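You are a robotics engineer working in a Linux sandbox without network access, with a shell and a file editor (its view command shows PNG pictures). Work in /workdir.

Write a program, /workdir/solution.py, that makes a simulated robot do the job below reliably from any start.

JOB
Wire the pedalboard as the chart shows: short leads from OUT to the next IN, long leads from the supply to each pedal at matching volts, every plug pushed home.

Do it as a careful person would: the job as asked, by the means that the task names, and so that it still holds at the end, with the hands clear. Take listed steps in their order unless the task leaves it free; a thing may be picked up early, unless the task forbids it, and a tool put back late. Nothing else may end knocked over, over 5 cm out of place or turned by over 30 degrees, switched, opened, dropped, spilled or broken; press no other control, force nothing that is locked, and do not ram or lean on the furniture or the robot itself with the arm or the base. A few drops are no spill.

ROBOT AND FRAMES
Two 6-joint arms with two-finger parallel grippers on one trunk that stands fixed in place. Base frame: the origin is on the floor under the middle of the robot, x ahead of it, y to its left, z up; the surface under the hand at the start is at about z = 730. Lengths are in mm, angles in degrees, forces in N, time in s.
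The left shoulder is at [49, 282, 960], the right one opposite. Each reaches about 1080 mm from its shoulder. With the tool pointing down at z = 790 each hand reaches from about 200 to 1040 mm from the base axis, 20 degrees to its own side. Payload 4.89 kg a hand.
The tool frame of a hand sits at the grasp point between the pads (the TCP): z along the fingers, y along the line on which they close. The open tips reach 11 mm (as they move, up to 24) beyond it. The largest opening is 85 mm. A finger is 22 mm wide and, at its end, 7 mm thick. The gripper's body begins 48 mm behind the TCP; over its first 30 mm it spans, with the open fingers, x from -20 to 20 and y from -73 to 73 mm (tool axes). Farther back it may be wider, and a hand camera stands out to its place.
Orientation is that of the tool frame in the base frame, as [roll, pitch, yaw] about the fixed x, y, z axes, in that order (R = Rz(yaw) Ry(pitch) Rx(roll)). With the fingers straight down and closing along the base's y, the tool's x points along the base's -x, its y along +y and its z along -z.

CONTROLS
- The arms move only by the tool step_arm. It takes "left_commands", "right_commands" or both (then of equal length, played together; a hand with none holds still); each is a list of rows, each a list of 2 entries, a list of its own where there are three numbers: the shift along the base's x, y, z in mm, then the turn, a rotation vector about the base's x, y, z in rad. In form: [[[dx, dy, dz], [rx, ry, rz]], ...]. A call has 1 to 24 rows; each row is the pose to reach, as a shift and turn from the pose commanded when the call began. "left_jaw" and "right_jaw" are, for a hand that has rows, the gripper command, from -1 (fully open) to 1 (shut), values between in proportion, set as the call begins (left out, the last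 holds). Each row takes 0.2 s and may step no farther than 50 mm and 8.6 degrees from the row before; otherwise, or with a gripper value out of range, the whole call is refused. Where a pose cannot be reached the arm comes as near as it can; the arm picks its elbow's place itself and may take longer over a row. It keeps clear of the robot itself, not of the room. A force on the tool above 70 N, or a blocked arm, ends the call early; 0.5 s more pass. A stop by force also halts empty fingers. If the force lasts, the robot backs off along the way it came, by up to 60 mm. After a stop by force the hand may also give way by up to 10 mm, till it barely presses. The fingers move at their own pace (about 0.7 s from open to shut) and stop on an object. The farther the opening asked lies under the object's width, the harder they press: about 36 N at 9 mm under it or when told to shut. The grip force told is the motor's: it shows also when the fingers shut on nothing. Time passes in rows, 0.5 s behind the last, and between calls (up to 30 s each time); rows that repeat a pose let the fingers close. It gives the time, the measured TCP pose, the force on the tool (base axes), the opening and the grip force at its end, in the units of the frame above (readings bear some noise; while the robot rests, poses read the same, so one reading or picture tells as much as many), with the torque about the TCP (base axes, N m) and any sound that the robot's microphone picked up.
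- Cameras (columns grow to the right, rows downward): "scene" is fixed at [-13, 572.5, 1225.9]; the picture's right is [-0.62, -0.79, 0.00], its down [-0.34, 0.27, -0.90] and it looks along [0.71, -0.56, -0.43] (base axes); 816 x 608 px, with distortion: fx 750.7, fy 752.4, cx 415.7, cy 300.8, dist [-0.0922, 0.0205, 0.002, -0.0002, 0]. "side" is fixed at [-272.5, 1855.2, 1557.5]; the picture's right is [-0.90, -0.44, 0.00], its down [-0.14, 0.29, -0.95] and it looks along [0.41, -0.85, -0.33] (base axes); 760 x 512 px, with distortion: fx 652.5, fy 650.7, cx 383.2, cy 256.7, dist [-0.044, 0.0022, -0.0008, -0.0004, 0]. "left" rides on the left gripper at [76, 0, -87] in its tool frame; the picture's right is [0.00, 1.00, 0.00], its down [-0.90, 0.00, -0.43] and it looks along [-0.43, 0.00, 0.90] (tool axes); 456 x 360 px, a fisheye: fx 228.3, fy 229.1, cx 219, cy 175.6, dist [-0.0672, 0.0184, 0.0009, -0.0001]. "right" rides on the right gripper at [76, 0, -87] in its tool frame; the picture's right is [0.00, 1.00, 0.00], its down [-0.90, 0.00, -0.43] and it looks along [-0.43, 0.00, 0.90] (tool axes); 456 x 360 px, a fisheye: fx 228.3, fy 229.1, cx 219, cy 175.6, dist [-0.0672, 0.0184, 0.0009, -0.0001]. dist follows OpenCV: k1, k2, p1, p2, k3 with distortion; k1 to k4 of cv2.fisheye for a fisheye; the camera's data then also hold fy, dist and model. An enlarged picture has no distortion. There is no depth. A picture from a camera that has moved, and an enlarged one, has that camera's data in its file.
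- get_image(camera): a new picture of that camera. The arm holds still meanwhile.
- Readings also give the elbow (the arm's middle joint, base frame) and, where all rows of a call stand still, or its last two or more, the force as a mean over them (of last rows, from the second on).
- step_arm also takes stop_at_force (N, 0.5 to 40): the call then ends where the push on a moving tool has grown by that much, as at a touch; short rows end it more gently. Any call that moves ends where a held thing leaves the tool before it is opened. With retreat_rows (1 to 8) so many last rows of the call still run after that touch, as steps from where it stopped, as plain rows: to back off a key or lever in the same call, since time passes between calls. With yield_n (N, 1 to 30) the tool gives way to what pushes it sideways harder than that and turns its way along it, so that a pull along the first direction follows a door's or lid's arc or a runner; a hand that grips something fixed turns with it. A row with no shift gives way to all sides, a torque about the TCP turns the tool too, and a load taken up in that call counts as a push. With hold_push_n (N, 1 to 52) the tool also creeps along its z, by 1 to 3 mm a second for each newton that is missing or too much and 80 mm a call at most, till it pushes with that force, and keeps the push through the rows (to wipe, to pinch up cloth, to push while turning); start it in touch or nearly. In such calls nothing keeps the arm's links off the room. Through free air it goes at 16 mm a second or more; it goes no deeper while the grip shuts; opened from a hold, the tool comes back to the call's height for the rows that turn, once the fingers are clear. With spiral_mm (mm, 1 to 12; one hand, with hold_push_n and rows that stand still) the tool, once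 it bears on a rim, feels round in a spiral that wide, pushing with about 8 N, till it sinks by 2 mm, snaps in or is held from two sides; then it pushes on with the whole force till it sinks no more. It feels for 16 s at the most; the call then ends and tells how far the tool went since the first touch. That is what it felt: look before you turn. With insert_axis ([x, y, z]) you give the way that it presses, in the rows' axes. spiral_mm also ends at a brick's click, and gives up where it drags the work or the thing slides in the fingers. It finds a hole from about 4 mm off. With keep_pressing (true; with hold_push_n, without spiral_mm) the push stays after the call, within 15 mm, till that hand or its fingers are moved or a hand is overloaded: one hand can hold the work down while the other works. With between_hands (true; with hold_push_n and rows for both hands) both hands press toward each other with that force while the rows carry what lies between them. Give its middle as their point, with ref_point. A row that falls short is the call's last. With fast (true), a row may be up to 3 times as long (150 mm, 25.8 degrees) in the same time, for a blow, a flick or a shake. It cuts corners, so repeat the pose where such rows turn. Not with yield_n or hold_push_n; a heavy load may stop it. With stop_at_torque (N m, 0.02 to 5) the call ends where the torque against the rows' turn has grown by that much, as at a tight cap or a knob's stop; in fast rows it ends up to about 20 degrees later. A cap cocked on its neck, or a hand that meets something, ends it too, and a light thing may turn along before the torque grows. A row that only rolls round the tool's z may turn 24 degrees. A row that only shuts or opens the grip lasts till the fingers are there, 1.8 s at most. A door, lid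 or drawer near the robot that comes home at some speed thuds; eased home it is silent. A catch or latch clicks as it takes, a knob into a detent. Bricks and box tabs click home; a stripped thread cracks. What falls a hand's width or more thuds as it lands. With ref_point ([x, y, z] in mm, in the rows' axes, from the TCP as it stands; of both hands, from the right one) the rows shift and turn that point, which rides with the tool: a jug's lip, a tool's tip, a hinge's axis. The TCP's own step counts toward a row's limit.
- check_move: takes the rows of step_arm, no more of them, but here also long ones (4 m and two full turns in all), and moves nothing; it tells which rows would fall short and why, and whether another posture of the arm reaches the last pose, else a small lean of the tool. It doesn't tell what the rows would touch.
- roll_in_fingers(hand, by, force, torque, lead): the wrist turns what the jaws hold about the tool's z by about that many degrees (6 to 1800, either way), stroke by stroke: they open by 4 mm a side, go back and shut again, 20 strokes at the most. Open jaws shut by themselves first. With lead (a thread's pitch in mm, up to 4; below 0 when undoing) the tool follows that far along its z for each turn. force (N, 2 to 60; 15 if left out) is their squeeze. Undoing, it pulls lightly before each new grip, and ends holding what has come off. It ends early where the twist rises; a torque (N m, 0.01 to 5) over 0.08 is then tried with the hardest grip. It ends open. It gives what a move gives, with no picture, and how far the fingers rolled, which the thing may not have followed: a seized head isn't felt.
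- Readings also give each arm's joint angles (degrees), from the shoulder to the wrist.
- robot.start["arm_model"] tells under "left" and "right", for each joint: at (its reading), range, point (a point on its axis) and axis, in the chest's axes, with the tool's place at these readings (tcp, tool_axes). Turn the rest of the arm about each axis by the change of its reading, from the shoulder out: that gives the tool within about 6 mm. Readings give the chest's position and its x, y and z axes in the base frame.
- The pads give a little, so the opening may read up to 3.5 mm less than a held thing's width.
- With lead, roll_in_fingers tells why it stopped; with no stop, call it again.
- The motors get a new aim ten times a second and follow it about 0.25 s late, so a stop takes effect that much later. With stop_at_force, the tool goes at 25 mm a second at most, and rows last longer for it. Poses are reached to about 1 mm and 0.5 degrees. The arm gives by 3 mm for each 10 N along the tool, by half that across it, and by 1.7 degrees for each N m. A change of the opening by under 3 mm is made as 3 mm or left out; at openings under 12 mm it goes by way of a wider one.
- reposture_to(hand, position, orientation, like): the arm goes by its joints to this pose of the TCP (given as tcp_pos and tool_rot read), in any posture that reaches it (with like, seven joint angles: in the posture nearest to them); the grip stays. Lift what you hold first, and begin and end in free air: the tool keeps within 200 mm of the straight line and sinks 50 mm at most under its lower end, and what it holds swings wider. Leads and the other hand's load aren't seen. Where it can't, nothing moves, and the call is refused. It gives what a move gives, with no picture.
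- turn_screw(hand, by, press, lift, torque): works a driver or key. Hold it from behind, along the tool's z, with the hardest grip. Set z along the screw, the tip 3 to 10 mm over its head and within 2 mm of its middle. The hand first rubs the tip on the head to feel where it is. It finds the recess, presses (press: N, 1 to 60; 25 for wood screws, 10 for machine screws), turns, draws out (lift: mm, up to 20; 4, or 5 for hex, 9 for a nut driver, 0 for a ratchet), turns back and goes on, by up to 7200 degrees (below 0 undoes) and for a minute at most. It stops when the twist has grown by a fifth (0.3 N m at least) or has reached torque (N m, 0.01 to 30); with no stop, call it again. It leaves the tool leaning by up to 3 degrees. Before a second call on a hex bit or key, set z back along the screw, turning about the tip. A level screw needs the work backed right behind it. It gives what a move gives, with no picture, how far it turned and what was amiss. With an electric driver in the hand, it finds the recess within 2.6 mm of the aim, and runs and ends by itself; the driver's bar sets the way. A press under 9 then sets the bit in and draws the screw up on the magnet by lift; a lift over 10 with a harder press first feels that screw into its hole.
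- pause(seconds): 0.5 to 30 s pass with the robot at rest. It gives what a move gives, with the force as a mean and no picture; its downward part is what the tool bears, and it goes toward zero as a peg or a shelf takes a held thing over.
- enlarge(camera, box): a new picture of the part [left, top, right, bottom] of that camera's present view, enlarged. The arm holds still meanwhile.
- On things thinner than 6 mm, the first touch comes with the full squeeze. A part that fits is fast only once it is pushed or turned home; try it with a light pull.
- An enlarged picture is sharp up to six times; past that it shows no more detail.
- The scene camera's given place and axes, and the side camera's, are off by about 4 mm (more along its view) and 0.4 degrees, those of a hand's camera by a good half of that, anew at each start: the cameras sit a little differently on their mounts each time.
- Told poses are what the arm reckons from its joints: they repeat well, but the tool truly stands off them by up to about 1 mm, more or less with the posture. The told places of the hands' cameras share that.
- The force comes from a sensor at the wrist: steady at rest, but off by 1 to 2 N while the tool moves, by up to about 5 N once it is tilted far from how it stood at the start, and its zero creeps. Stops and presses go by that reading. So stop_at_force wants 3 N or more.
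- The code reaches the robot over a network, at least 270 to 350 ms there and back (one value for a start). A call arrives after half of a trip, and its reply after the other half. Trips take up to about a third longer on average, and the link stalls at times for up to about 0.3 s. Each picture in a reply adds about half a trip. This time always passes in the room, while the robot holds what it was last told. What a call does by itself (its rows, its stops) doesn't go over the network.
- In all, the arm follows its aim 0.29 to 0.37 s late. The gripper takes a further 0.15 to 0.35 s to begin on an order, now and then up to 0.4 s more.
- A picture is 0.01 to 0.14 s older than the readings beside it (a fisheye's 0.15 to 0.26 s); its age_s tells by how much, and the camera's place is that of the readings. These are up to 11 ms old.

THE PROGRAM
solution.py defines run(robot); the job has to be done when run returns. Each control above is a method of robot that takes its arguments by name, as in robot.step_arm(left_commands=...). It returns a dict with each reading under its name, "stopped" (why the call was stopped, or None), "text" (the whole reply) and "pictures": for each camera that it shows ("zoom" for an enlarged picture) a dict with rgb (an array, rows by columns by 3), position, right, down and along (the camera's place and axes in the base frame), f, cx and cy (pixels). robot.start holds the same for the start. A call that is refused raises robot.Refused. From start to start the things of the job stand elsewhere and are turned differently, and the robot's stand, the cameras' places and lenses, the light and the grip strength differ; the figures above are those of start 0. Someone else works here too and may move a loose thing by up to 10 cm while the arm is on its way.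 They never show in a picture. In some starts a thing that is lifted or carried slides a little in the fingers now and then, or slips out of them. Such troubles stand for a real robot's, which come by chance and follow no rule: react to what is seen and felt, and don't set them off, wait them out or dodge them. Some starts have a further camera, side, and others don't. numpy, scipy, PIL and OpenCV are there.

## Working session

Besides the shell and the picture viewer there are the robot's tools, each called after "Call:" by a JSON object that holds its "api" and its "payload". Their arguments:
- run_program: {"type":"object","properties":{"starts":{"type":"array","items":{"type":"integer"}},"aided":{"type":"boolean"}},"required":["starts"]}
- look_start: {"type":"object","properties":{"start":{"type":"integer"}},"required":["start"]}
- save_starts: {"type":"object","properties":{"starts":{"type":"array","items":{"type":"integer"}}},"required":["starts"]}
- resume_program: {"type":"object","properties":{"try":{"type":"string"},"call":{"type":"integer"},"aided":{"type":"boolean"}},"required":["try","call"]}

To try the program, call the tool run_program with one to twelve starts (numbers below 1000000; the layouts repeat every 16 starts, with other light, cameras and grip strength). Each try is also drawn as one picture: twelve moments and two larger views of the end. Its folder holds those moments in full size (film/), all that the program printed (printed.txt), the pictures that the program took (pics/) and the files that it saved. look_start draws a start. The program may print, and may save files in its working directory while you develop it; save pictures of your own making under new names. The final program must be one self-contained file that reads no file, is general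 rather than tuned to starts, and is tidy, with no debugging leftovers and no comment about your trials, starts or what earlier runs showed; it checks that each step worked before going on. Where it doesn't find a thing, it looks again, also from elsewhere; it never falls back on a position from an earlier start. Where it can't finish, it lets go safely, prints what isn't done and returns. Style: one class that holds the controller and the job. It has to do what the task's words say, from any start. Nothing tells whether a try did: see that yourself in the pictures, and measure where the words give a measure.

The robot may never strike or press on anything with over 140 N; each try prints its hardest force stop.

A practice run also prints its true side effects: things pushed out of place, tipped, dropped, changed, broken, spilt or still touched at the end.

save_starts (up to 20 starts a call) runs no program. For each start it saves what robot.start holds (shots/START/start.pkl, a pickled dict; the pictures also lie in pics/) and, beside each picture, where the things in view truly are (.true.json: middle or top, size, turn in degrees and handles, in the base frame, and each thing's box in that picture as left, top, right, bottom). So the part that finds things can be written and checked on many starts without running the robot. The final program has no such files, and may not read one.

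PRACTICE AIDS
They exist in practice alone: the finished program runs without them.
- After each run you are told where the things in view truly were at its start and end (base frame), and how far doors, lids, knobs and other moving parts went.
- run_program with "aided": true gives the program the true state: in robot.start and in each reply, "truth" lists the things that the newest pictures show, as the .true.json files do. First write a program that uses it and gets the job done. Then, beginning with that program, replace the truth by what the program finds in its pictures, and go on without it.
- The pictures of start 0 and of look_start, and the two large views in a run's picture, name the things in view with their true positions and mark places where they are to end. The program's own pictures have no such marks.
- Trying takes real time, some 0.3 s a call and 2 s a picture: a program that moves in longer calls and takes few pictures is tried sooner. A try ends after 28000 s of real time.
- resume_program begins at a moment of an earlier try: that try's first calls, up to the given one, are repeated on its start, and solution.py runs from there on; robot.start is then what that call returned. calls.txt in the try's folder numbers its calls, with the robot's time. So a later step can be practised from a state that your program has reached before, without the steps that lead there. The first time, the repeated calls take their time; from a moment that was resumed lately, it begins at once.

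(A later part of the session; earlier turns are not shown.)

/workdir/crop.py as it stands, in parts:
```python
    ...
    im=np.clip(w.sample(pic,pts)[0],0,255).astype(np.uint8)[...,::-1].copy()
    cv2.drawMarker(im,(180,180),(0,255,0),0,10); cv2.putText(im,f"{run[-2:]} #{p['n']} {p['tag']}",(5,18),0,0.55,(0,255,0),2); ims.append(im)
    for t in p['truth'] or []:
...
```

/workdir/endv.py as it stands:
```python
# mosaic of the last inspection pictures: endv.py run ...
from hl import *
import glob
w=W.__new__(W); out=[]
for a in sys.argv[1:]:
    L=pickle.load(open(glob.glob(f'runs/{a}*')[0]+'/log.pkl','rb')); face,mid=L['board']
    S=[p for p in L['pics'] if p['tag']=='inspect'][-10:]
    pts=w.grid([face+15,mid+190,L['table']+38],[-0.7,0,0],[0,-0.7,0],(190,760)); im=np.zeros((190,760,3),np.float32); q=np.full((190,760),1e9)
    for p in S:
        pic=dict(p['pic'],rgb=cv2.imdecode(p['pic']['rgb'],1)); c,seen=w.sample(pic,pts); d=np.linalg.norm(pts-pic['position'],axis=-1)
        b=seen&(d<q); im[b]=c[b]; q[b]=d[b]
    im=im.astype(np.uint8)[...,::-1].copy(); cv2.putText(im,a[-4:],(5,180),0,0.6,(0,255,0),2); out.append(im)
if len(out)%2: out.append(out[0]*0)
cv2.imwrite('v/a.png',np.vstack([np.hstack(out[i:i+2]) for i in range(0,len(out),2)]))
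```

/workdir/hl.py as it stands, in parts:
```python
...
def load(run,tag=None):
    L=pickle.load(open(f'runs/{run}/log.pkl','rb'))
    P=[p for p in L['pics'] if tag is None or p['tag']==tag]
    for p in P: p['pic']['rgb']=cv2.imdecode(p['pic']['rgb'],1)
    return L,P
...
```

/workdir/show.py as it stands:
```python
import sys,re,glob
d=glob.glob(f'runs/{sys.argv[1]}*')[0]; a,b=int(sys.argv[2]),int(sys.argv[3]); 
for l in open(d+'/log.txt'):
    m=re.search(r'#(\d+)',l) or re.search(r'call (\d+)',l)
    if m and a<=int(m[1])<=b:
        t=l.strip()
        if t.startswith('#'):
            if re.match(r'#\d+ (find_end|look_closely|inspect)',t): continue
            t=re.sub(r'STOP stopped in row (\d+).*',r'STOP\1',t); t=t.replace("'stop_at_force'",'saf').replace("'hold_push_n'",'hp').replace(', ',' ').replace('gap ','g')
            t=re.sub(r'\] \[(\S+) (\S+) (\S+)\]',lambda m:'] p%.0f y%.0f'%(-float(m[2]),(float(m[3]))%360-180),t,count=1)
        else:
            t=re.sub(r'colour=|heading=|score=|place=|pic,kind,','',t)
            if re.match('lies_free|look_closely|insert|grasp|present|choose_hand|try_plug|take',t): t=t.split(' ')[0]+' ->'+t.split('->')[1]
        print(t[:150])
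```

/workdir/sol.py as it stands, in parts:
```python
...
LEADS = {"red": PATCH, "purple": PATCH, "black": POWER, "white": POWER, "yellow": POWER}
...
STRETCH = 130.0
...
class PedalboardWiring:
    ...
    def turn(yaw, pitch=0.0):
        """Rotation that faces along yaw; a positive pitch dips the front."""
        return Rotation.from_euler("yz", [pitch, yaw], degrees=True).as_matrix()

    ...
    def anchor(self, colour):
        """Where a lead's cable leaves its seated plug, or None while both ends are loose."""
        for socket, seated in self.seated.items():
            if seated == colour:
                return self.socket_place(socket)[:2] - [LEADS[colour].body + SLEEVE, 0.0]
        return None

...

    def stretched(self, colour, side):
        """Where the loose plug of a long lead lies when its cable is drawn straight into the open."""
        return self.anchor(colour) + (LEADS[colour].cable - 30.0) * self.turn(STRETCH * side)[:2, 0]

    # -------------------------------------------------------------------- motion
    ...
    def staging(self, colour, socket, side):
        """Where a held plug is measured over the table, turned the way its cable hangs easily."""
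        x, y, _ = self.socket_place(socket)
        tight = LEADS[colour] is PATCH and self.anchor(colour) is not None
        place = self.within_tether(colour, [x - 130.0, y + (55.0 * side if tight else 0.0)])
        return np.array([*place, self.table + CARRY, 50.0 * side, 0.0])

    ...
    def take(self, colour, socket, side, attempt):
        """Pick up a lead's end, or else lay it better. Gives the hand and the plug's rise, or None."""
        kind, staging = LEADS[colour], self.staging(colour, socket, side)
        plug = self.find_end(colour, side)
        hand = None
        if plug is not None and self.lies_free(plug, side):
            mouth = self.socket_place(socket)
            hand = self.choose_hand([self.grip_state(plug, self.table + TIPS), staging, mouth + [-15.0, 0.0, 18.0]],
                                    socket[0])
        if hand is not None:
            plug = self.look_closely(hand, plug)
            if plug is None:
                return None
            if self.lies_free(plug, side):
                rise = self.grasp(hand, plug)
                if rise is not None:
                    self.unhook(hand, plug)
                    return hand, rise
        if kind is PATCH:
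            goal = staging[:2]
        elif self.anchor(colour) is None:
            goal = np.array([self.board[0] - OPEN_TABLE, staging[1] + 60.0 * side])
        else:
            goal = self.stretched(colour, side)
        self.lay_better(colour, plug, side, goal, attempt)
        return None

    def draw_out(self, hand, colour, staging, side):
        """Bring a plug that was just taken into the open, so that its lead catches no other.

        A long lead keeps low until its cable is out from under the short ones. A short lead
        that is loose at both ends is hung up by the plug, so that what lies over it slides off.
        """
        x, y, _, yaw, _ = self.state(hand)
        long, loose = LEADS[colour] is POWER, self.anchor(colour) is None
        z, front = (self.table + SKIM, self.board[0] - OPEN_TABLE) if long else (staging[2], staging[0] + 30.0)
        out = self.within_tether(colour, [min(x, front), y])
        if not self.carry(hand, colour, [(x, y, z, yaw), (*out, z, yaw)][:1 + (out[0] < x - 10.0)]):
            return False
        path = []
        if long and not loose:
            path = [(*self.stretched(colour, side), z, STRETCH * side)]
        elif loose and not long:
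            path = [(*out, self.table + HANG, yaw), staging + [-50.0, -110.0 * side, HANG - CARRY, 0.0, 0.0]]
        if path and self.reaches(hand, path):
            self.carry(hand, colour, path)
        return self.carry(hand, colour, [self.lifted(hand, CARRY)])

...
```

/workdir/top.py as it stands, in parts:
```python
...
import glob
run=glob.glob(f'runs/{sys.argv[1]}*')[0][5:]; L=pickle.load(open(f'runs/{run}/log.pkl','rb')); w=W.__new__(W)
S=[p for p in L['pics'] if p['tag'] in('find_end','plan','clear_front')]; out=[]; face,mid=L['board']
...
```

```bash
cd /workdir; grep -n "^TRY" runs/019_start1015/log.txt | tail -4; grep -n "^TRY" runs/019_start1010/log.txt | tail -4; python3 show.py 019_start1015 385 425 | cut -c1-150; grep "inspect (" runs/019_start1015/log.txt | cut -c1-80
```

```text
377:TRY (yellow,(POWER,18 V),-1,0) call 340 t 700.2
411:TRY (yellow,(DELAY,18 V),1,0) call 367 t 762.2
447:TRY (white,(CHORUS,9 V),1,0) call 397 t 836.0
485:TRY (black,(DRIVE,12 V),1,0) call 429 t 916.6
437:TRY (black,(DELAY,18 V),1,0) call 385 t 782.3
469:TRY (black,(DELAY,18 V),1,1) call 410 t 830.0
505:TRY (white,(CHORUS,9 V),1,0) call 440 t 897.3
541:TRY (yellow,(DRIVE,12 V),1,0) call 470 t 970.0
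#385 present l [586.9 -28.5 817.4] p-0 y50 F [-0.5 0.6 -0.9] g12.1 gf 34.6 {saf: 7}
#387 present l [599.7 -50.5 818.6] p-0 y50 F [-0.7 0.6 -1.2] g12.1 gf 34.7 {saf: 7}
#389 present l [613.0 -28.2 817.3] p0 y50 F [-0.7 0.4 -1.2] g12.1 gf 35.2 {saf: 7}
measure_hold ((pic,pic,pic),kind,-19.90) -> {front=17.80 rise=-19.59 pitch=-1.00 2.26} #390 TRUE front 17.9 rise -19.2 pitch -0.2
present -> {front=17.80 rise=-19.59 pitch=-1.00 2.26} #390
#391 insert l [685.3 -27.9 817.4] p1 y-0 F [-0.4 0.4 -0.9] g12.1 gf 34.9 {saf: 7}
#392 insert l [689.2 -28.3 790.6] p1 y0 F [-0.8 0.1 -0.7] g12.1 gf 34.6 {saf: 7}
#393 insert l [701.1 -28.1 790.5] p1 y-0 F [-8.9 0.0 -0.3] g12.1 gf 34.6 {saf: 15}
#394 push_home l [706.1 -28.7 790.7] p2 y-0 F [-25.4 3.8 4.0] g12.1 gf 34.7 {hp: 24.0}  {'heard': 'snap'}
#395 push_home l [705.8 -28.5 790.4] p1 y-0 F [-0.7 0.3 -1.0] g12.1 gf 34.6 {hp: 2}
push_home (left,kind) -> True #395
insert -> True #395
#396 try_plug l [705.8 -28.5 790.4] p1 y-0 F [-0.5 0.5 -0.6] g16.7 gf 0.1
#397 try_plug l [705.4 -28.2 847.9] p1 y-0 F [-0.4 0.1 -0.7] g16.7 gf 0.1
try_plug -> True #397
TRY (white,(CHORUS,9 V),1,0) call 397 t 836.0
find_end (white,1) -> {white 74.00 0.90 [618.1,287.6]} #402
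lies_free -> True #402
#403 choose_hand r [379.7 -379.9 999.5] p-0 y-0 F [-0.2 1.5 0.0] g84.7 gf 0.0
choose_hand -> left #404
look_closely -> {white 76.00 0.95 [618.1,289.6]} #406
lies_free -> True #406
#407 grasp l [616.6 284.4 818.9] p-0 y76 F [0.0 0.9 -1.0] g20.9 gf 0.0
#408 grasp l [616.8 283.6 755.0] p-0 y76 F [-0.4 0.2 -1.0] g20.9 gf 0.0 {saf: 4}
#409 grasp l [616.8 283.6 755.0] p-0 y76 F [-0.3 0.6 -0.6] g12.1 gf 35.0
grasp -> -19.30 #409
crossed ({white 76.00 0.95 [618.1,289.6]}) -> False #409
take -> (left,-19.30) #409
#410 draw_out l [616.7 283.4 778.2] p0 y76 F [-0.5 -0.4 -1.2] g12.1 gf 34.4 {saf: 7}
#411 draw_out l [543.4 283.8 777.7] p-0 y76 F [-0.1 -0.2 -1.0] g12.1 gf 34.8 {saf: 7}
#413 draw_out l [419.1 195.8 777.3] p-0 y130 F [-0.3 0.1 -0.7] g12.1 gf 35.0 {saf: 7}
#414 draw_out l [419.1 195.9 817.9] p-0 y130 F [-0.4 0.5 -1.0] g12.1 gf 34.6 {saf: 7}
draw_out (left,white,[593.1,91.6,817.8,50.0,0.0],1) -> True #414
#415 present l [586.8 91.3 817.7] p0 y50 F [-1.1 0.1 -0.8] g12.1 gf 34.8 {saf: 7}
#417 present l [599.2 69.8 817.8] p-0 y50 F [-0.9 0.8 -1.1] g12.1 gf 35.4 {saf: 7}
#419 present l [612.9 91.5 817.8] p-0 y50 F [-0.7 0.2 -0.9] g12.1 gf 34.9 {saf: 7}
measure_hold ((pic,pic,pic),kind,-19.30) -> {front=15.80 rise=-16.96 pitch=-8.50 1.50} #420 TRUE front 17.6 rise -17.6 pitch -15.4
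present -> {front=15.80 rise=-16.96 pitch=-8.50 1.50} #420
#421 insert l [689.8 90.9 817.7] p8 y0 F [-0.9 0.8 -1.1] g12.1 gf 34.8 {saf: 7}
#422 insert l [693.7 91.5 790.6] p9 y0 F [-0.3 0.5 -0.5] g12.1 gf 34.6 {saf: 7}
#423 insert l [700.4 91.5 790.4] p9 y0 F [-1.4 0.8 2.5] g12.1 gf 34.9 {saf: 15} STOP9
#424 insert l [696.4 91.2 787.9] p8 y-0 F [-0.1 0.5 -0.6] g12.1 gf 34.9
#425 insert l [703.6 91.6 790.2] p9 y0 F [-0.5 0.5 -0.8] g12.1 gf 35.5 {saf: 15} STOP10
  inspect (right,(POWER,18 V),kind) -> 1.20 #461 
  inspect (right,(POWER,18 V),kind) -> 0.20 #471 
  inspect (right,(POWER,12 V),kind) -> 0.20 #473 
  inspect (right,(POWER,9 V),kind) -> -0.20 #475 
  inspect (right,(DELAY,18 V),kind) -> -0.20 #477 
  inspect (left,(DELAY,IN),kind) -> 0.20 #480 
  inspect (left,(CHORUS,OUT),kind) -> 0.20 #482 
  inspect (left,(CHORUS,9 V),kind) -> 0.40 #484 
  inspect (left,(CHORUS,IN),kind) -> 0.00 #486 
  inspect (left,(DRIVE,OUT),kind) -> -0.20 #488 
  inspect (left,(DRIVE,12 V),kind) -> 0.00 #490 
```

```bash
cd /workdir; cat hl.py | head -30; cat > seq.py <<'E'
# seq.py run call... : raw pictures nearest to calls -> v/a.png
from hl import *
import glob
L=pickle.load(open(glob.glob(f'runs/{sys.argv[1]}*')[0]+'/log.pkl','rb')); ims=[]
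for n in map(int,sys.argv[2:]):
    p=[p for p in L['pics'] if p['n']<=n][-1]; im=cv2.imdecode(p['pic']['rgb'],1)[...,::-1]
    im=cv2.resize(im,(360,360),interpolation=cv2.INTER_AREA); cv2.putText(im,f"#{p['n']} {p['tag']}",(5,18),0,0.55,(0,255,0),2); ims.append(im)
while len(ims)%4: ims.append(ims[0]*0)
cv2.imwrite('v/a.png',np.vstack([np.hstack(ims[i:i+4]) for i in range(0,len(ims),4)]))
E
python3 seq.py 019_start1015 406 416 418 420; python3 top.py 019_start1015 367 397 429; ls runs/019_start1015/film | head -20
```

```text
import pickle,sys,cv2,numpy as np
from sol import *
np.set_printoptions(precision=2,suppress=True,linewidth=170)
W=PedalboardWiring
def tplugs(truth,col):
    out=[]
    lead=[l for l in truth or [] if l['name'].startswith(col) and l['name'].endswith('lead')]
    for t in truth or []:
        if t['name'].endswith('plug') and t['name'].startswith(col) and lead:
            c=np.array(t['centre']); ends=np.array(lead[0]['corners']); d=c-ends[np.argmin(np.linalg.norm(ends-c,axis=1))]; d/=np.linalg.norm(d)
            out.append((c,d,col))
    return out
def load(run,tag=None):
    L=pickle.load(open(f'runs/{run}/log.pkl','rb'))
    P=[p for p in L['pics'] if tag is None or p['tag']==tag]
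    for p in P: p['pic']['rgb']=cv2.imdecode(p['pic']['rgb'],1)
    return L,P
def held(p):
    pl,R=p['pose']; T=[x for c in LEADS for x in tplugs(p['truth'],c)]
    c,d,col=min(T,key=lambda x:np.linalg.norm(x[0]-pl)); kd=LEADS[col]
    fr=(c+d*((kd.body+10+kd.pin)/2-kd.pin)-pl)@R
    return col,-fr[0],-fr[2],np.degrees(np.arcsin((d@R)[2])),fr[1]
00_0s.png
01_35s.png
02_75s.png
03_112s.png
04_159s.png
05_224s.png
06_355s.png
07_493s.png
08_646s.png
09_762s.png
10_895s.png
11_1051s.png
```

View /workdir/v/top.png

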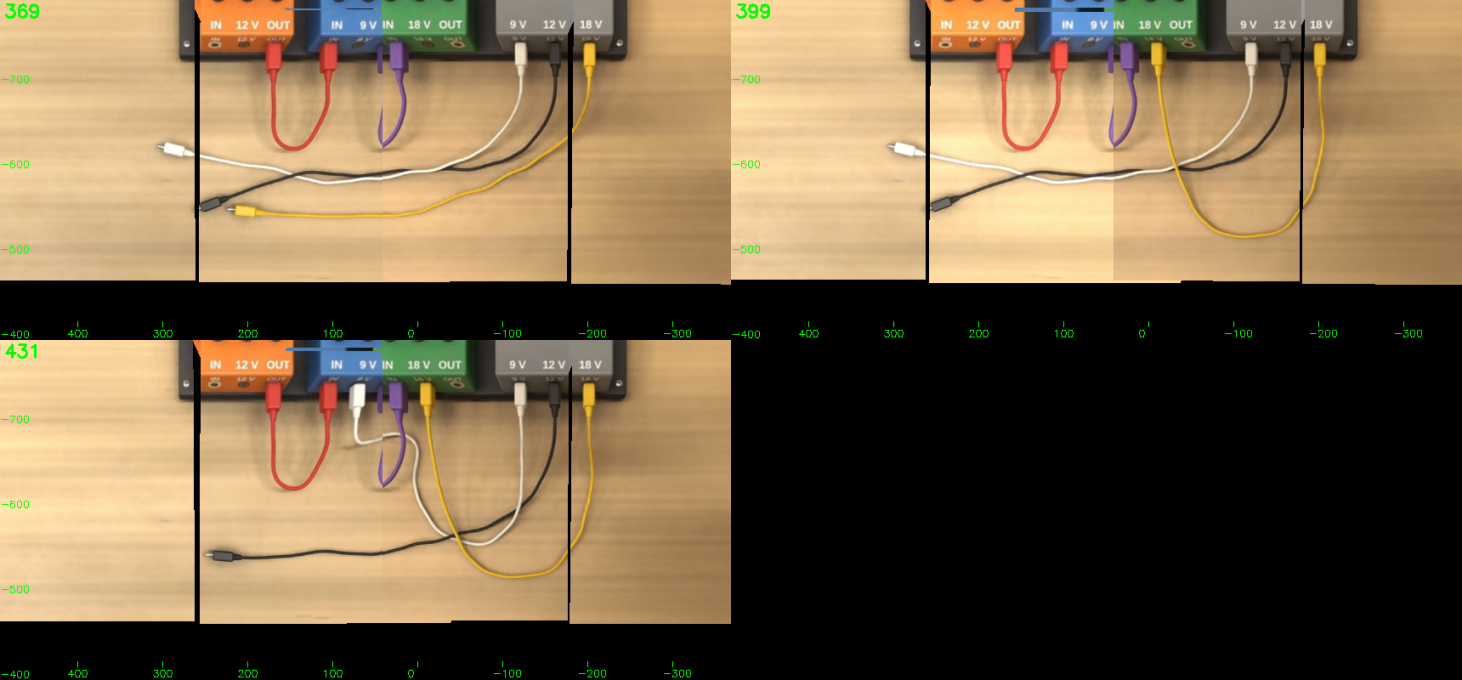

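View /workdir/v/a.png

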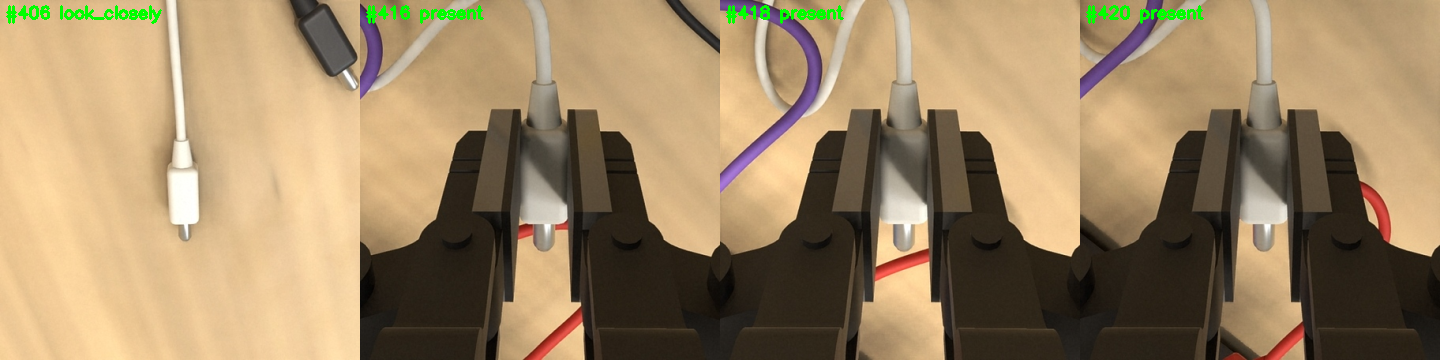

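```bash
cd /workdir; python3 - <<'E'
s=open('sol.py').read()
def rep(a,b):
    global s
    assert s.count(a)==1,(s.count(a),a)
    s=s.replace(a,b)
rep('''    def stretched(self, colour, side):
        """Where the loose plug of a long lead lies when its cable is drawn straight into the open."""
        return self.anchor(colour) + (LEADS[colour].cable - 30.0) * self.turn(STRETCH * side)[:2, 0]
''','''    def stretched(self, colour, way, slack=30.0):
        """Where a lead's loose plug is when its cable runs that way from the seated one."""
        return self.anchor(colour) + (LEADS[colour].cable - slack) * self.turn(way)[:2, 0]
''')
rep("goal = self.stretched(colour, side)","goal = self.stretched(colour, STRETCH * side)")
rep('''            path = [(*self.stretched(colour, side), z, STRETCH * side)]
''','''            path = [(*self.stretched(colour, STRETCH * side), z, STRETCH * side),
                    (*self.stretched(colour, 107.0 * side, 70.0), *staging[2:])]
''')
rep('''        A long lead keeps low until its cable is out from under the short ones. A short lead
        that is loose at both ends is hung up by the plug, so that what lies over it slides off.
''','''        A long lead keeps low until its cable is out from under the short ones, and swings round
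        so that its slack bows outward. A short lead that is loose at both ends is hung up by
        the plug, so that what lies over it slides off.
''')
open('sol.py','w').write(s)
E
python3 -c "import sol"; cat sol.py dev.py > solution.py
```

```text
(no output)
```

Call:
{"api": "run_program", "payload": {"starts": [100,101,102,103,104,105,106,107,108,109,110,111], "aided": true}}

```text
start 100: the program ran to its end; ended at 854 s after 418 calls; force stops 0; side effects: none; picture: runs/020_start100/film.png
truly, at the start (base frame, mm): red patch lead middle [700.0, 217.0, 733.0]; red patch plug middle [680.0, 333.0, 737.0], turned 107.0 degrees; red patch plug middle [718.0, 100.0, 737.0], turned 103.0 degrees; purple patch lead middle [719.0, -105.0, 733.0]; purple patch plug middle [723.0, 13.0, 737.0], turned 93.0 degrees; purple patch plug middle [713.0, -223.0, 737.0], turned 94.0 degrees; black power lead middle [736.0, 48.0, 732.0]; black power plug middle [722.0, 293.0, 736.0], turned 90.0 degrees; black power plug middle [750.0, -198.0, 736.0], turned 78.0 degrees; white power lead middle [663.0, -1.0, 732.0]; white power plug middle [646.0, 244.0, 736.0], turned 90.0 degrees; white power plug middle [679.0, -246.0, 736.0], turned 88.0 degrees; yellow power lead middle [639.0, -79.0, 732.0]; yellow power plug middle [597.0, 163.0, 736.0], turned 99.0 degrees; yellow power plug middle [682.0, -322.0, 736.0], turned 118.0 degrees
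truly, at the end (base frame, mm): red patch lead middle [698.0, 153.0, 761.0]; red patch plug middle [770.0, 181.0, 771.0], turned -145.0 degrees; red patch plug middle [770.0, 123.0, 771.0], turned -34.0 degrees; purple patch lead middle [698.0, 34.0, 762.0]; purple patch plug middle [770.0, 61.0, 771.0], turned 144.0 degrees; purple patch plug middle [770.0, 3.0, 771.0], turned 42.0 degrees; black power lead middle [681.0, 25.0, 757.0]; black power plug middle [762.0, 212.0, 771.0], turned 173.0 degrees; black power plug middle [762.0, -162.0, 771.0], turned 65.0 degrees; white power lead middle [650.0, -22.0, 746.0]; white power plug middle [762.0, 92.0, 771.0], turned -77.0 degrees; white power plug middle [762.0, -126.0, 770.0], turned 18.0 degrees; yellow power lead middle [638.0, -117.0, 748.0]; yellow power plug middle [762.0, -28.0, 771.0], turned 178.0 degrees; yellow power plug middle [762.0, -198.0, 771.0], turned 50.0 degrees

start 101: the program ran to its end; ended at 877 s after 422 calls; force stops 0; side effects: none; picture: runs/020_start101/film.png
truly, at the start (base frame, mm): red patch lead middle [757.0, 217.0, 734.0]; red patch plug middle [741.0, 333.0, 737.0], turned 22.0 degrees; red patch plug middle [775.0, 100.0, 738.0], turned 179.0 degrees; purple patch lead middle [788.0, -152.0, 733.0]; purple patch plug middle [770.0, -35.0, 737.0], turned 104.0 degrees; purple patch plug middle [806.0, -269.0, 737.0], turned 105.0 degrees; black power lead middle [702.0, -84.0, 732.0]; black power plug middle [731.0, 160.0, 736.0], turned -59.0 degrees; black power plug middle [671.0, -327.0, 736.0], turned -81.0 degrees; white power lead middle [656.0, 75.0, 732.0]; white power plug middle [630.0, 319.0, 736.0], turned 97.0 degrees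; white power plug middle [682.0, -169.0, 736.0], turned 93.0 degrees; yellow power lead middle [737.0, -11.0, 732.0]; yellow power plug middle [788.0, 230.0, 736.0], turned -99.0 degrees; yellow power plug middle [694.0, -253.0, 736.0], turned -112.0 degrees
truly, at the end (base frame, mm): red patch lead middle [748.0, 154.0, 761.0]; red patch plug middle [820.0, 181.0, 771.0], turned -163.0 degrees; red patch plug middle [820.0, 123.0, 771.0], turned 33.0 degrees; purple patch lead middle [748.0, 34.0, 762.0]; purple patch plug middle [820.0, 61.0, 771.0], turned -115.0 degrees; purple patch plug middle [820.0, 3.0, 771.0], turned 37.0 degrees; black power lead middle [730.0, 24.0, 759.0]; black power plug middle [812.0, 212.0, 771.0], turned 114.0 degrees; black power plug middle [812.0, -162.0, 771.0], turned 5.0 degrees; white power lead middle [697.0, -87.0, 747.0]; white power plug middle [812.0, -28.0, 771.0], turned -153.0 degrees; white power plug middle [812.0, -198.0, 771.0], turned 10.0 degrees; yellow power lead middle [694.0, -9.0, 747.0]; yellow power plug middle [812.0, 92.0, 771.0], turned 169.0 degrees; yellow power plug middle [812.0, -126.0, 771.0], turned 1.0 degrees

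start 102: the program ran to its end; ended at 850 s after 420 calls; force stops 0; side effects: none; picture: runs/020_start102/film.png
truly, at the start (base frame, mm): red patch lead middle [634.0, 235.0, 733.0]; red patch plug middle [637.0, 353.0, 737.0], turned 97.0 degrees; red patch plug middle [644.0, 118.0, 737.0], turned 103.0 degrees; purple patch lead middle [624.0, -145.0, 733.0]; purple patch plug middle [616.0, -27.0, 737.0], turned 101.0 degrees; purple patch plug middle [627.0, -263.0, 737.0], turned 100.0 degrees; black power lead middle [611.0, 117.0, 732.0]; black power plug middle [569.0, 358.0, 736.0], turned 93.0 degrees; black power plug middle [654.0, -125.0, 736.0], turned 86.0 degrees; white power lead middle [523.0, -87.0, 732.0]; white power plug middle [543.0, 158.0, 736.0], turned 82.0 degrees; white power plug middle [503.0, -332.0, 736.0], turned 80.0 degrees; yellow power lead middle [484.0, 77.0, 732.0]; yellow power plug middle [525.0, 319.0, 736.0], turned 80.0 degrees; yellow power plug middle [442.0, -165.0, 736.0], turned 99.0 degrees; wiring chart middle [906.0, 30.0, 863.0], turned -90.0 degrees
truly, at the end (base frame, mm): red patch lead middle [598.0, 153.0, 761.0]; red patch plug middle [670.0, 181.0, 771.0], turned 154.0 degrees; red patch plug middle [670.0, 123.0, 771.0], turned 3.0 degrees; purple patch lead middle [598.0, 34.0, 761.0]; purple patch plug middle [670.0, 61.0, 771.0], turned 174.0 degrees; purple patch plug middle [670.0, 3.0, 771.0], turned 26.0 degrees; black power lead middle [547.0, 0.0, 747.0]; black power plug middle [662.0, 92.0, 771.0], turned -106.0 degrees; black power plug middle [662.0, -126.0, 771.0], turned 15.0 degrees; white power lead middle [580.0, 23.0, 760.0]; white power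 plug middle [662.0, 212.0, 771.0], turned 143.0 degrees; white power plug middle [662.0, -162.0, 771.0], turned 16.0 degrees; yellow power lead middle [550.0, -83.0, 748.0]; yellow power plug middle [662.0, -28.0, 771.0], turned 72.0 degrees; yellow power plug middle [662.0, -198.0, 771.0], turned -1.0 degrees
truly, parts that move: mailer right inner wall turns from 90 (shut) to 0 (open) degrees: -0 at the start, -0 to -0 on the way, -0 at the end

start 103: the program ran to its end; ended at 1179 s after 561 calls; force stops 0; side effects: none; picture: runs/020_start103/film.png
truly, at the start (base frame, mm): red patch lead middle [690.0, 227.0, 734.0]; red patch plug middle [726.0, 340.0, 737.0], turned 67.0 degrees; red patch plug middle [650.0, 116.0, 737.0], turned 70.0 degrees; purple patch lead middle [696.0, -181.0, 735.0]; purple patch plug middle [654.0, -71.0, 737.0], turned 111.0 degrees; purple patch plug middle [733.0, -293.0, 737.0], turned 124.0 degrees; black power lead middle [696.0, -44.0, 732.0]; black power plug middle [715.0, 200.0, 736.0], turned 78.0 degrees; black power plug middle [675.0, -288.0, 736.0], turned 89.0 degrees; white power lead middle [676.0, 151.0, 733.0]; white power plug middle [651.0, 394.0, 736.0], turned 74.0 degrees; white power plug middle [713.0, -91.0, 736.0], turned 103.0 degrees; yellow power lead middle [512.0, -61.0, 732.0]; yellow power plug middle [554.0, 181.0, 736.0], turned 79.0 degrees; yellow power plug middle [470.0, -303.0, 736.0], turned 98.0 degrees
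truly, at the end (base frame, mm): red patch lead middle [652.0, 157.0, 756.0]; red patch plug middle [720.0, 181.0, 771.0], turned -156.0 degrees; red patch plug middle [720.0, 123.0, 771.0], turned 59.0 degrees; purple patch lead middle [650.0, 40.0, 763.0]; purple patch plug middle [720.0, 61.0, 771.0], turned -91.0 degrees; purple patch plug middle [720.0, 3.0, 771.0], turned 26.0 degrees; black power lead middle [629.0, 21.0, 754.0]; black power plug middle [712.0, 212.0, 770.0], turned 180.0 degrees; black power plug middle [712.0, -162.0, 771.0], turned -83.0 degrees; white power lead middle [614.0, 4.0, 747.0]; white power plug middle [712.0, 92.0, 771.0], turned 112.0 degrees; white power plug middle [712.0, -126.0, 771.0], turned 2.0 degrees; yellow power lead middle [612.0, -68.0, 747.0]; yellow power plug middle [712.0, -28.0, 771.0], turned 126.0 degrees; yellow power plug middle [712.0, -198.0, 771.0], turned -56.0 degrees

start 104: the program ran to its end; ended at 794 s after 387 calls; force stops 0; side effects: none; picture: runs/020_start104/film.png
truly, at the start (base frame, mm): red patch lead middle [684.0, 199.0, 733.0]; red patch plug middle [706.0, 315.0, 737.0], turned 85.0 degrees; red patch plug middle [663.0, 83.0, 737.0], turned 84.0 degrees; purple patch lead middle [659.0, -120.0, 733.0]; purple patch plug middle [641.0, -4.0, 737.0], turned 103.0 degrees; purple patch plug middle [675.0, -237.0, 737.0], turned 105.0 degrees; black power lead middle [626.0, 17.0, 732.0]; black power plug middle [628.0, 262.0, 736.0], turned 88.0 degrees; black power plug middle [624.0, -229.0, 736.0], turned 82.0 degrees; white power lead middle [598.0, 150.0, 732.0]; white power plug middle [596.0, 396.0, 736.0], turned 89.0 degrees; white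 power plug middle [600.0, -96.0, 736.0], turned 83.0 degrees; yellow power lead middle [579.0, -58.0, 732.0]; yellow power plug middle [536.0, 184.0, 736.0], turned 101.0 degrees; yellow power plug middle [623.0, -300.0, 736.0], turned 116.0 degrees
truly, at the end (base frame, mm): red patch lead middle [648.0, 153.0, 761.0]; red patch plug middle [720.0, 181.0, 771.0], turned -118.0 degrees; red patch plug middle [720.0, 123.0, 771.0], turned -11.0 degrees; purple patch lead middle [648.0, 34.0, 761.0]; purple patch plug middle [720.0, 61.0, 771.0], turned -144.0 degrees; purple patch plug middle [720.0, 3.0, 771.0], turned 27.0 degrees; black power lead middle [598.0, 0.0, 746.0]; black power plug middle [712.0, 92.0, 771.0], turned 174.0 degrees; black power plug middle [712.0, -126.0, 771.0], turned -18.0 degrees; white power lead middle [631.0, 25.0, 757.0]; white power plug middle [712.0, 212.0, 771.0], turned 134.0 degrees; white power plug middle [712.0, -162.0, 771.0], turned -31.0 degrees; yellow power lead middle [589.0, -115.0, 748.0]; yellow power plug middle [712.0, -28.0, 771.0], turned 176.0 degrees; yellow power plug middle [712.0, -198.0, 771.0], turned 64.0 degrees
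truly, parts that move: mailer right inner wall turns from 90 (shut) to 0 (open) degrees: -0 at the start, -0 to -0 on the way, -0 at the end

start 105: the program ran to its end; ended at 770 s after 373 calls; force stops 0; side effects: none; picture: runs/020_start105/film.png
truly, at the start (base frame, mm): red patch lead middle [737.0, 156.0, 733.0]; red patch plug middle [735.0, 274.0, 737.0], turned 97.0 degrees; red patch plug middle [740.0, 38.0, 737.0], turned 96.0 degrees; purple patch lead middle [706.0, -233.0, 733.0]; purple patch plug middle [695.0, -115.0, 737.0], turned 100.0 degrees; purple patch plug middle [716.0, -350.0, 737.0], turned 102.0 degrees; black power lead middle [637.0, 24.0, 733.0]; black power plug middle [591.0, 264.0, 736.0], turned 134.0 degrees; black power plug middle [682.0, -218.0, 736.0], turned 93.0 degrees; white power lead middle [654.0, 93.0, 732.0]; white power plug middle [683.0, 334.0, 736.0], turned 94.0 degrees; white power plug middle [612.0, -142.0, 736.0], turned 53.0 degrees; yellow power lead middle [554.0, -28.0, 732.0]; yellow power plug middle [558.0, 218.0, 736.0], turned 89.0 degrees; yellow power plug middle [551.0, -273.0, 736.0], turned 107.0 degrees
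truly, at the end (base frame, mm): red patch lead middle [698.0, 103.0, 761.0]; red patch plug middle [770.0, 131.0, 771.0], turned 132.0 degrees; red patch plug middle [770.0, 73.0, 771.0], turned -3.0 degrees; purple patch lead middle [699.0, -14.0, 762.0]; purple patch plug middle [770.0, 11.0, 771.0], turned -171.0 degrees; purple patch plug middle [770.0, -47.0, 771.0], turned 48.0 degrees; black power lead middle [681.0, -25.0, 755.0]; black power plug middle [762.0, 162.0, 771.0], turned -157.0 degrees; black power plug middle [762.0, -212.0, 771.0], turned 33.0 degrees; white power lead middle [646.0, -58.0, 746.0]; white power plug middle [762.0, 42.0, 771.0], turned 149.0 degrees; white power plug middle [762.0, -176.0, 771.0], turned -29.0 degrees; yellow power lead middle [638.0, -166.0, 748.0]; yellow power plug middle [762.0, -78.0, 771.0], turned -146.0 degrees; yellow power plug middle [762.0, -248.0, 771.0], turned -39.0 degrees

start 106: the program ran to its end; ended at 882 s after 428 calls; force stops 0; side effects: none; picture: runs/020_start106/film.png
truly, at the start (base frame, mm): red patch lead middle [685.0, 84.0, 733.0]; red patch plug middle [670.0, 201.0, 737.0], turned 102.0 degrees; red patch plug middle [704.0, -32.0, 737.0], turned 102.0 degrees; purple patch lead middle [671.0, -119.0, 733.0]; purple patch plug middle [655.0, -2.0, 737.0], turned 103.0 degrees; purple patch plug middle [687.0, -236.0, 737.0], turned 104.0 degrees; black power lead middle [621.0, -108.0, 732.0]; black power plug middle [625.0, 137.0, 736.0], turned 86.0 degrees; black power plug middle [616.0, -354.0, 736.0], turned 83.0 degrees; white power lead middle [667.0, 106.0, 732.0]; white power plug middle [636.0, 349.0, 736.0], turned 101.0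 degrees; white power plug middle [706.0, -134.0, 736.0], turned 87.0 degrees; yellow power lead middle [574.0, 10.0, 732.0]; yellow power plug middle [558.0, 256.0, 736.0], turned 93.0 degrees; yellow power plug middle [590.0, -235.0, 736.0], turned 112.0 degrees; wiring chart middle [951.0, 20.0, 863.0], turned -90.0 degrees
truly, at the end (base frame, mm): red patch lead middle [648.0, 154.0, 761.0]; red patch plug middle [720.0, 181.0, 771.0], turned -119.0 degrees; red patch plug middle [720.0, 123.0, 771.0], turned -30.0 degrees; purple patch lead middle [648.0, 33.0, 762.0]; purple patch plug middle [720.0, 61.0, 771.0], turned 161.0 degrees; purple patch plug middle [720.0, 3.0, 771.0], turned 5.0 degrees; black power lead middle [600.0, -88.0, 748.0]; black power plug middle [712.0, -28.0, 771.0], turned 105.0 degrees; black power plug middle [712.0, -198.0, 771.0], turned 6.0 degrees; white power lead middle [598.0, 2.0, 747.0]; white power plug middle [712.0, 92.0, 771.0], turned -124.0 degrees; white power plug middle [712.0, -126.0, 771.0], turned -26.0 degrees; yellow power lead middle [630.0, 23.0, 760.0]; yellow power plug middle [712.0, 212.0, 771.0], turned 136.0 degrees; yellow power plug middle [712.0, -162.0, 771.0], turned 20.0 degrees

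start 107: the program ran to its end; ended at 841 s after 420 calls; force stops 0; side effects: none; picture: runs/020_start107/film.png
truly, at the start (base frame, mm): red patch lead middle [750.0, 210.0, 733.0]; red patch plug middle [782.0, 324.0, 737.0], turned 80.0 degrees; red patch plug middle [719.0, 96.0, 737.0], turned 79.0 degrees; purple patch lead middle [733.0, -145.0, 733.0]; purple patch plug middle [724.0, -27.0, 737.0], turned 99.0 degrees; purple patch plug middle [741.0, -263.0, 737.0], turned 100.0 degrees; black power lead middle [682.0, 106.0, 732.0]; black power plug middle [697.0, 352.0, 736.0], turned 83.0 degrees; black power plug middle [667.0, -139.0, 736.0], turned 81.0 degrees; white power lead middle [643.0, -33.0, 732.0]; white power plug middle [650.0, 213.0, 736.0], turned 85.0 degrees; white power plug middle [635.0, -278.0, 736.0], turned 83.0 degrees; yellow power lead middle [606.0, 106.0, 732.0]; yellow power plug middle [602.0, 352.0, 736.0], turned 90.0 degrees; yellow power plug middle [611.0, -140.0, 736.0], turned 109.0 degrees
truly, at the end (base frame, mm): red patch lead middle [698.0, 153.0, 761.0]; red patch plug middle [770.0, 181.0, 771.0], turned 179.0 degrees; red patch plug middle [770.0, 123.0, 771.0], turned -2.0 degrees; purple patch lead middle [698.0, 34.0, 762.0]; purple patch plug middle [770.0, 61.0, 771.0], turned 146.0 degrees; purple patch plug middle [770.0, 3.0, 771.0], turned 19.0 degrees; black power lead middle [649.0, 4.0, 746.0]; black power plug middle [762.0, 92.0, 771.0], turned 171.0 degrees; black power plug middle [762.0, -126.0, 770.0], turned -2.0 degrees; white power lead middle [651.0, -84.0, 747.0]; white power plug middle [762.0, -28.0, 771.0], turned 179.0 degrees; white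 power plug middle [762.0, -198.0, 771.0], turned 47.0 degrees; yellow power lead middle [680.0, 24.0, 759.0]; yellow power plug middle [762.0, 212.0, 771.0], turned 145.0 degrees; yellow power plug middle [762.0, -162.0, 771.0], turned -36.0 degrees

start 108: the program ran to its end; ended at 920 s after 437 calls; force stops 0; side effects: none; picture: runs/020_start108/film.png
truly, at the start (base frame, mm): red patch lead middle [701.0, 233.0, 733.0]; red patch plug middle [691.0, 351.0, 737.0], turned 100.0 degrees; red patch plug middle [711.0, 116.0, 737.0], turned 99.0 degrees; purple patch lead middle [678.0, -158.0, 735.0]; purple patch plug middle [699.0, -42.0, 737.0], turned 80.0 degrees; purple patch plug middle [657.0, -274.0, 737.0], turned 81.0 degrees; black power lead middle [665.0, 24.0, 732.0]; black power plug middle [636.0, 268.0, 736.0], turned 67.0 degrees; black power plug middle [694.0, -220.0, 736.0], turned -174.0 degrees; white power lead middle [580.0, 116.0, 732.0]; white power plug middle [574.0, 359.0, 736.0], turned 91.0 degrees; white power plug middle [586.0, -127.0, 736.0], turned 82.0 degrees; yellow power lead middle [580.0, 45.0, 733.0]; yellow power plug middle [596.0, 290.0, 736.0], turned -2.0 degrees; yellow power plug middle [557.0, -199.0, 736.0], turned 115.0 degrees
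truly, at the end (base frame, mm): red patch lead middle [648.0, 153.0, 761.0]; red patch plug middle [720.0, 181.0, 771.0], turned -117.0 degrees; red patch plug middle [720.0, 123.0, 771.0], turned -13.0 degrees; purple patch lead middle [648.0, 34.0, 760.0]; purple patch plug middle [720.0, 61.0, 771.0], turned 98.0 degrees; purple patch plug middle [720.0, 3.0, 771.0], turned -7.0 degrees; black power lead middle [600.0, -87.0, 749.0]; black power plug middle [712.0, -28.0, 771.0], turned 97.0 degrees; black power plug middle [712.0, -198.0, 771.0], turned -52.0 degrees; white power lead middle [598.0, 0.0, 748.0]; white power plug middle [712.0, 92.0, 771.0], turned 151.0 degrees; white power plug middle [712.0, -126.0, 771.0], turned -56.0 degrees; yellow power lead middle [630.0, 23.0, 759.0]; yellow power plug middle [712.0, 212.0, 771.0], turned -136.0 degrees; yellow power plug middle [712.0, -162.0, 771.0], turned -21.0 degrees

start 109: the program ran to its end; ended at 930 s after 434 calls; force stops 0; side effects: none; picture: runs/020_start109/film.png
truly, at the start (base frame, mm): red patch lead middle [687.0, 141.0, 733.0]; red patch plug middle [676.0, 259.0, 737.0], turned 173.0 degrees; red patch plug middle [698.0, 24.0, 740.0], turned -2.0 degrees; purple patch lead middle [657.0, -75.0, 733.0]; purple patch plug middle [631.0, 40.0, 737.0], turned 108.0 degrees; purple patch plug middle [684.0, -190.0, 737.0], turned 110.0 degrees; black power lead middle [684.0, -64.0, 732.0]; black power plug middle [622.0, 173.0, 736.0], turned 104.0 degrees; black power plug middle [749.0, -301.0, 736.0], turned 104.0 degrees; white power lead middle [710.0, -72.0, 733.0]; white power plug middle [693.0, 173.0, 738.0], turned 2.0 degrees; white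 power plug middle [700.0, -315.0, 736.0], turned 128.0 degrees; yellow power lead middle [556.0, 52.0, 732.0]; yellow power plug middle [562.0, 298.0, 736.0], turned 88.0 degrees; yellow power plug middle [550.0, -193.0, 736.0], turned 107.0 degrees
truly, at the end (base frame, mm): red patch lead middle [648.0, 153.0, 761.0]; red patch plug middle [720.0, 181.0, 771.0], turned 176.0 degrees; red patch plug middle [720.0, 123.0, 771.0], turned 29.0 degrees; purple patch lead middle [648.0, 34.0, 762.0]; purple patch plug middle [720.0, 61.0, 771.0], turned -176.0 degrees; purple patch plug middle [720.0, 3.0, 771.0], turned -22.0 degrees; black power lead middle [632.0, 24.0, 758.0]; black power plug middle [712.0, 212.0, 771.0], turned 139.0 degrees; black power plug middle [712.0, -162.0, 771.0], turned -18.0 degrees; white power lead middle [599.0, 3.0, 746.0]; white power plug middle [712.0, 92.0, 771.0], turned -175.0 degrees; white power plug middle [712.0, -126.0, 771.0], turned 25.0 degrees; yellow power lead middle [590.0, -106.0, 746.0]; yellow power plug middle [712.0, -28.0, 771.0], turned -143.0 degrees; yellow power plug middle [712.0, -198.0, 771.0], turned 9.0 degrees

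start 110: the program ran to its end; ended at 999 s after 485 calls; force stops 0; side effects: none; picture: runs/020_start110/film.png
truly, at the start (base frame, mm): red patch lead middle [677.0, 227.0, 733.0]; red patch plug middle [671.0, 345.0, 737.0], turned 98.0 degrees; red patch plug middle [683.0, 109.0, 737.0], turned 97.0 degrees; purple patch lead middle [694.0, -129.0, 733.0]; purple patch plug middle [685.0, -12.0, 737.0], turned 99.0 degrees; purple patch plug middle [702.0, -247.0, 737.0], turned 101.0 degrees; black power lead middle [633.0, 119.0, 733.0]; black power plug middle [571.0, 357.0, 736.0], turned 16.0 degrees; black power plug middle [701.0, -117.0, 738.0], turned -163.0 degrees; white power lead middle [623.0, -91.0, 732.0]; white power plug middle [635.0, 152.0, 736.0], turned 84.0 degrees; white power plug middle [607.0, -331.0, 736.0], turned 63.0 degrees; yellow power lead middle [577.0, -26.0, 733.0]; yellow power plug middle [512.0, 211.0, 736.0], turned -12.0 degrees; yellow power plug middle [646.0, -261.0, 736.0], turned 116.0 degrees
truly, at the end (base frame, mm): red patch lead middle [649.0, 155.0, 760.0]; red patch plug middle [720.0, 181.0, 771.0], turned -173.0 degrees; red patch plug middle [720.0, 123.0, 771.0], turned 27.0 degrees; purple patch lead middle [648.0, 34.0, 761.0]; purple patch plug middle [720.0, 61.0, 771.0], turned 131.0 degrees; purple patch plug middle [720.0, 3.0, 771.0], turned 0.0 degrees; black power lead middle [633.0, 24.0, 753.0]; black power plug middle [712.0, 212.0, 771.0], turned -172.0 degrees; black power plug middle [712.0, -162.0, 771.0], turned 4.0 degrees; white power lead middle [590.0, -103.0, 747.0]; white power plug middle [712.0, -28.0, 771.0], turned -171.0 degrees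; white power plug middle [712.0, -198.0, 771.0], turned 49.0 degrees; yellow power lead middle [602.0, -39.0, 748.0]; yellow power plug middle [712.0, 92.0, 771.0], turned 160.0 degrees; yellow power plug middle [712.0, -126.0, 771.0], turned -5.0 degrees

start 111: the program ran to its end; ended at 945 s after 470 calls; force stops 0; side effects: none; picture: runs/020_start111/film.png
truly, at the start (base frame, mm): red patch lead middle [679.0, 306.0, 733.0]; red patch plug middle [726.0, 414.0, 737.0], turned 74.0 degrees; red patch plug middle [635.0, 197.0, 737.0], turned 73.0 degrees; purple patch lead middle [604.0, -113.0, 735.0]; purple patch plug middle [565.0, -1.0, 737.0], turned 111.0 degrees; purple patch plug middle [629.0, -228.0, 737.0], turned 103.0 degrees; black power lead middle [601.0, 32.0, 732.0]; black power plug middle [632.0, 276.0, 736.0], turned 74.0 degrees; black power plug middle [574.0, -212.0, 736.0], turned -87.0 degrees; white power lead middle [635.0, 118.0, 732.0]; white power plug middle [610.0, 362.0, 736.0], turned 97.0 degrees; white power plug middle [661.0, -127.0, 736.0], turned 90.0 degrees; yellow power lead middle [513.0, -105.0, 732.0]; yellow power plug middle [478.0, 139.0, 736.0], turned 97.0 degrees; yellow power plug middle [548.0, -348.0, 736.0], turned 116.0 degrees; wiring chart middle [901.0, 20.0, 863.0], turned -90.0 degrees
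truly, at the end (base frame, mm): red patch lead middle [598.0, 155.0, 760.0]; red patch plug middle [670.0, 181.0, 771.0], turned 179.0 degrees; red patch plug middle [670.0, 123.0, 771.0], turned -19.0 degrees; purple patch lead middle [598.0, 34.0, 762.0]; purple patch plug middle [670.0, 61.0, 771.0], turned -134.0 degrees; purple patch plug middle [670.0, 3.0, 771.0], turned 11.0 degrees; black power lead middle [541.0, -104.0, 748.0]; black power plug middle [662.0, -28.0, 771.0], turned -125.0 degrees; black power plug middle [662.0, -198.0, 771.0], turned 52.0 degrees; white power lead middle [545.0, -8.0, 746.0]; white power plug middle [662.0, 92.0, 771.0], turned -104.0 degrees; white power plug middle [662.0, -126.0, 771.0], turned 64.0 degrees; yellow power lead middle [581.0, 23.0, 757.0]; yellow power plug middle [662.0, 212.0, 771.0], turned -34.0 degrees; yellow power plug middle [662.0, -162.0, 771.0], turned 48.0 degrees
truly, parts that move: mailer right inner wall turns from 90 (shut) to 0 (open) degrees: -0 at the start, -0 to -0 on the way, -0 at the end
```

```bash
cd /workdir; cp sol.py sol_v6.py; python3 ov.py 020; python3 endv.py $(ls runs | grep ^020)
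```

```text
020_start100 END real 748 sim 854 boa 
    clear[WPP@0] r:DROUT r:CHIN p:CHOUT p:DEIN w:PO9 b:PO12 y:PO18 y:DE18 w:CH9 b:DR12
020_start101 END real 786 sim 877 boa 
    clear[PW@0] r:DROUT r:CHIN[u@116] p:CHOUT[NxP@145] p:CHOUT[NW@154] p:CHOUT p:DEIN y:PO9 b:PO12 w:PO18 w:DE18 y:CH9 b:DR12
020_start102 END real 751 sim 850 boa 
    clear[PW@0] r:DROUT r:CHIN p:CHOUT p:DEIN b:PO9 w:PO12 y:PO18 y:DE18 b:CH9 w:DR12 AGAINCHORUS,OUT 0.80@399 AGAINDRIVE,OUT 0.80@415
020_start103 END real 1058 sim 1179 b 
    clear[WPPPPWP@0] r:DROUT[NP@169] r:DROUT r:CHIN[u@216] p:CHOUT[GP@246] p:CHOUT p:DEIN[GP@301] p:DEIN[u@327] w:PO9 b:PO12 y:PO18 y:DE18 w:CH9 b:DR12
020_start104 END real 703 sim 794 boa 
    clear r:DROUT[NW@57] r:DROUT[u@70] r:CHIN p:CHOUT p:DEIN b:PO9 w:PO12 y:PO18 y:DE18 b:CH9 w:DR12
020_start105 END real 685 sim 770 boa 
    clear r:DROUT r:CHIN p:CHOUT p:DEIN[u@146] w:PO9 b:PO12 y:PO18 y:DE18 w:CH9 b:DR12
020_start106 END real 794 sim 882 boa 
    clear[PW@0] r:DROUT[NP@87] r:DROUT r:CHIN[ub@139] p:CHOUT p:DEIN w:PO9 y:PO12 b:PO18 b:DE18 w:CH9 y:DR12
020_start107 END real 752 sim 841 boa 
    clear[P@0] r:DROUT r:CHIN p:CHOUT[NxP@133] p:CHOUT[NxP@142] p:CHOUT[NW@151] p:CHOUT p:DEIN b:PO9 y:PO12 w:PO18 w:DE18 b:CH9 y:DR12
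020_start108 END real 865 sim 919 boa 
    clear[PP@0] r:DROUT r:CHIN p:CHOUT p:DEIN w:PO9 y:PO12[NP@237] y:PO12 b:PO18 b:DE18 w:CH9 y:DR12 AGAINDELAY,IN 0.80@424
020_start109 END real 854 sim 930 boa 
    clear[PW@0] r:DROUT r:CHIN p:CHOUT p:DEIN w:PO9 b:PO12[NW@231] b:PO12 y:PO18 y:DE18 w:CH9 b:DR12 AGAINDELAY,IN 1.20@411 AGAINDRIVE,OUT 0.80@429
020_start110 END real 895 sim 998 boa 
    clear[PWP@0] r:DROUT r:CHIN[u@137] p:CHOUT[NW@166] p:CHOUT[GP@179] p:CHOUT p:DEIN y:PO9 b:PO12 w:PO18 w:DE18[GP@346] w:DE18 y:CH9 b:DR12
020_start111 END real 825 sim 945 boa 
    clear[WxPWPWP@0] r:DROUT r:CHIN[u@170] p:CHOUT[u@199] p:DEIN w:PO9 y:PO12 b:PO18 b:DE18 w:CH9 y:DR12 AGAINDRIVE,OUT 0.80@465
```

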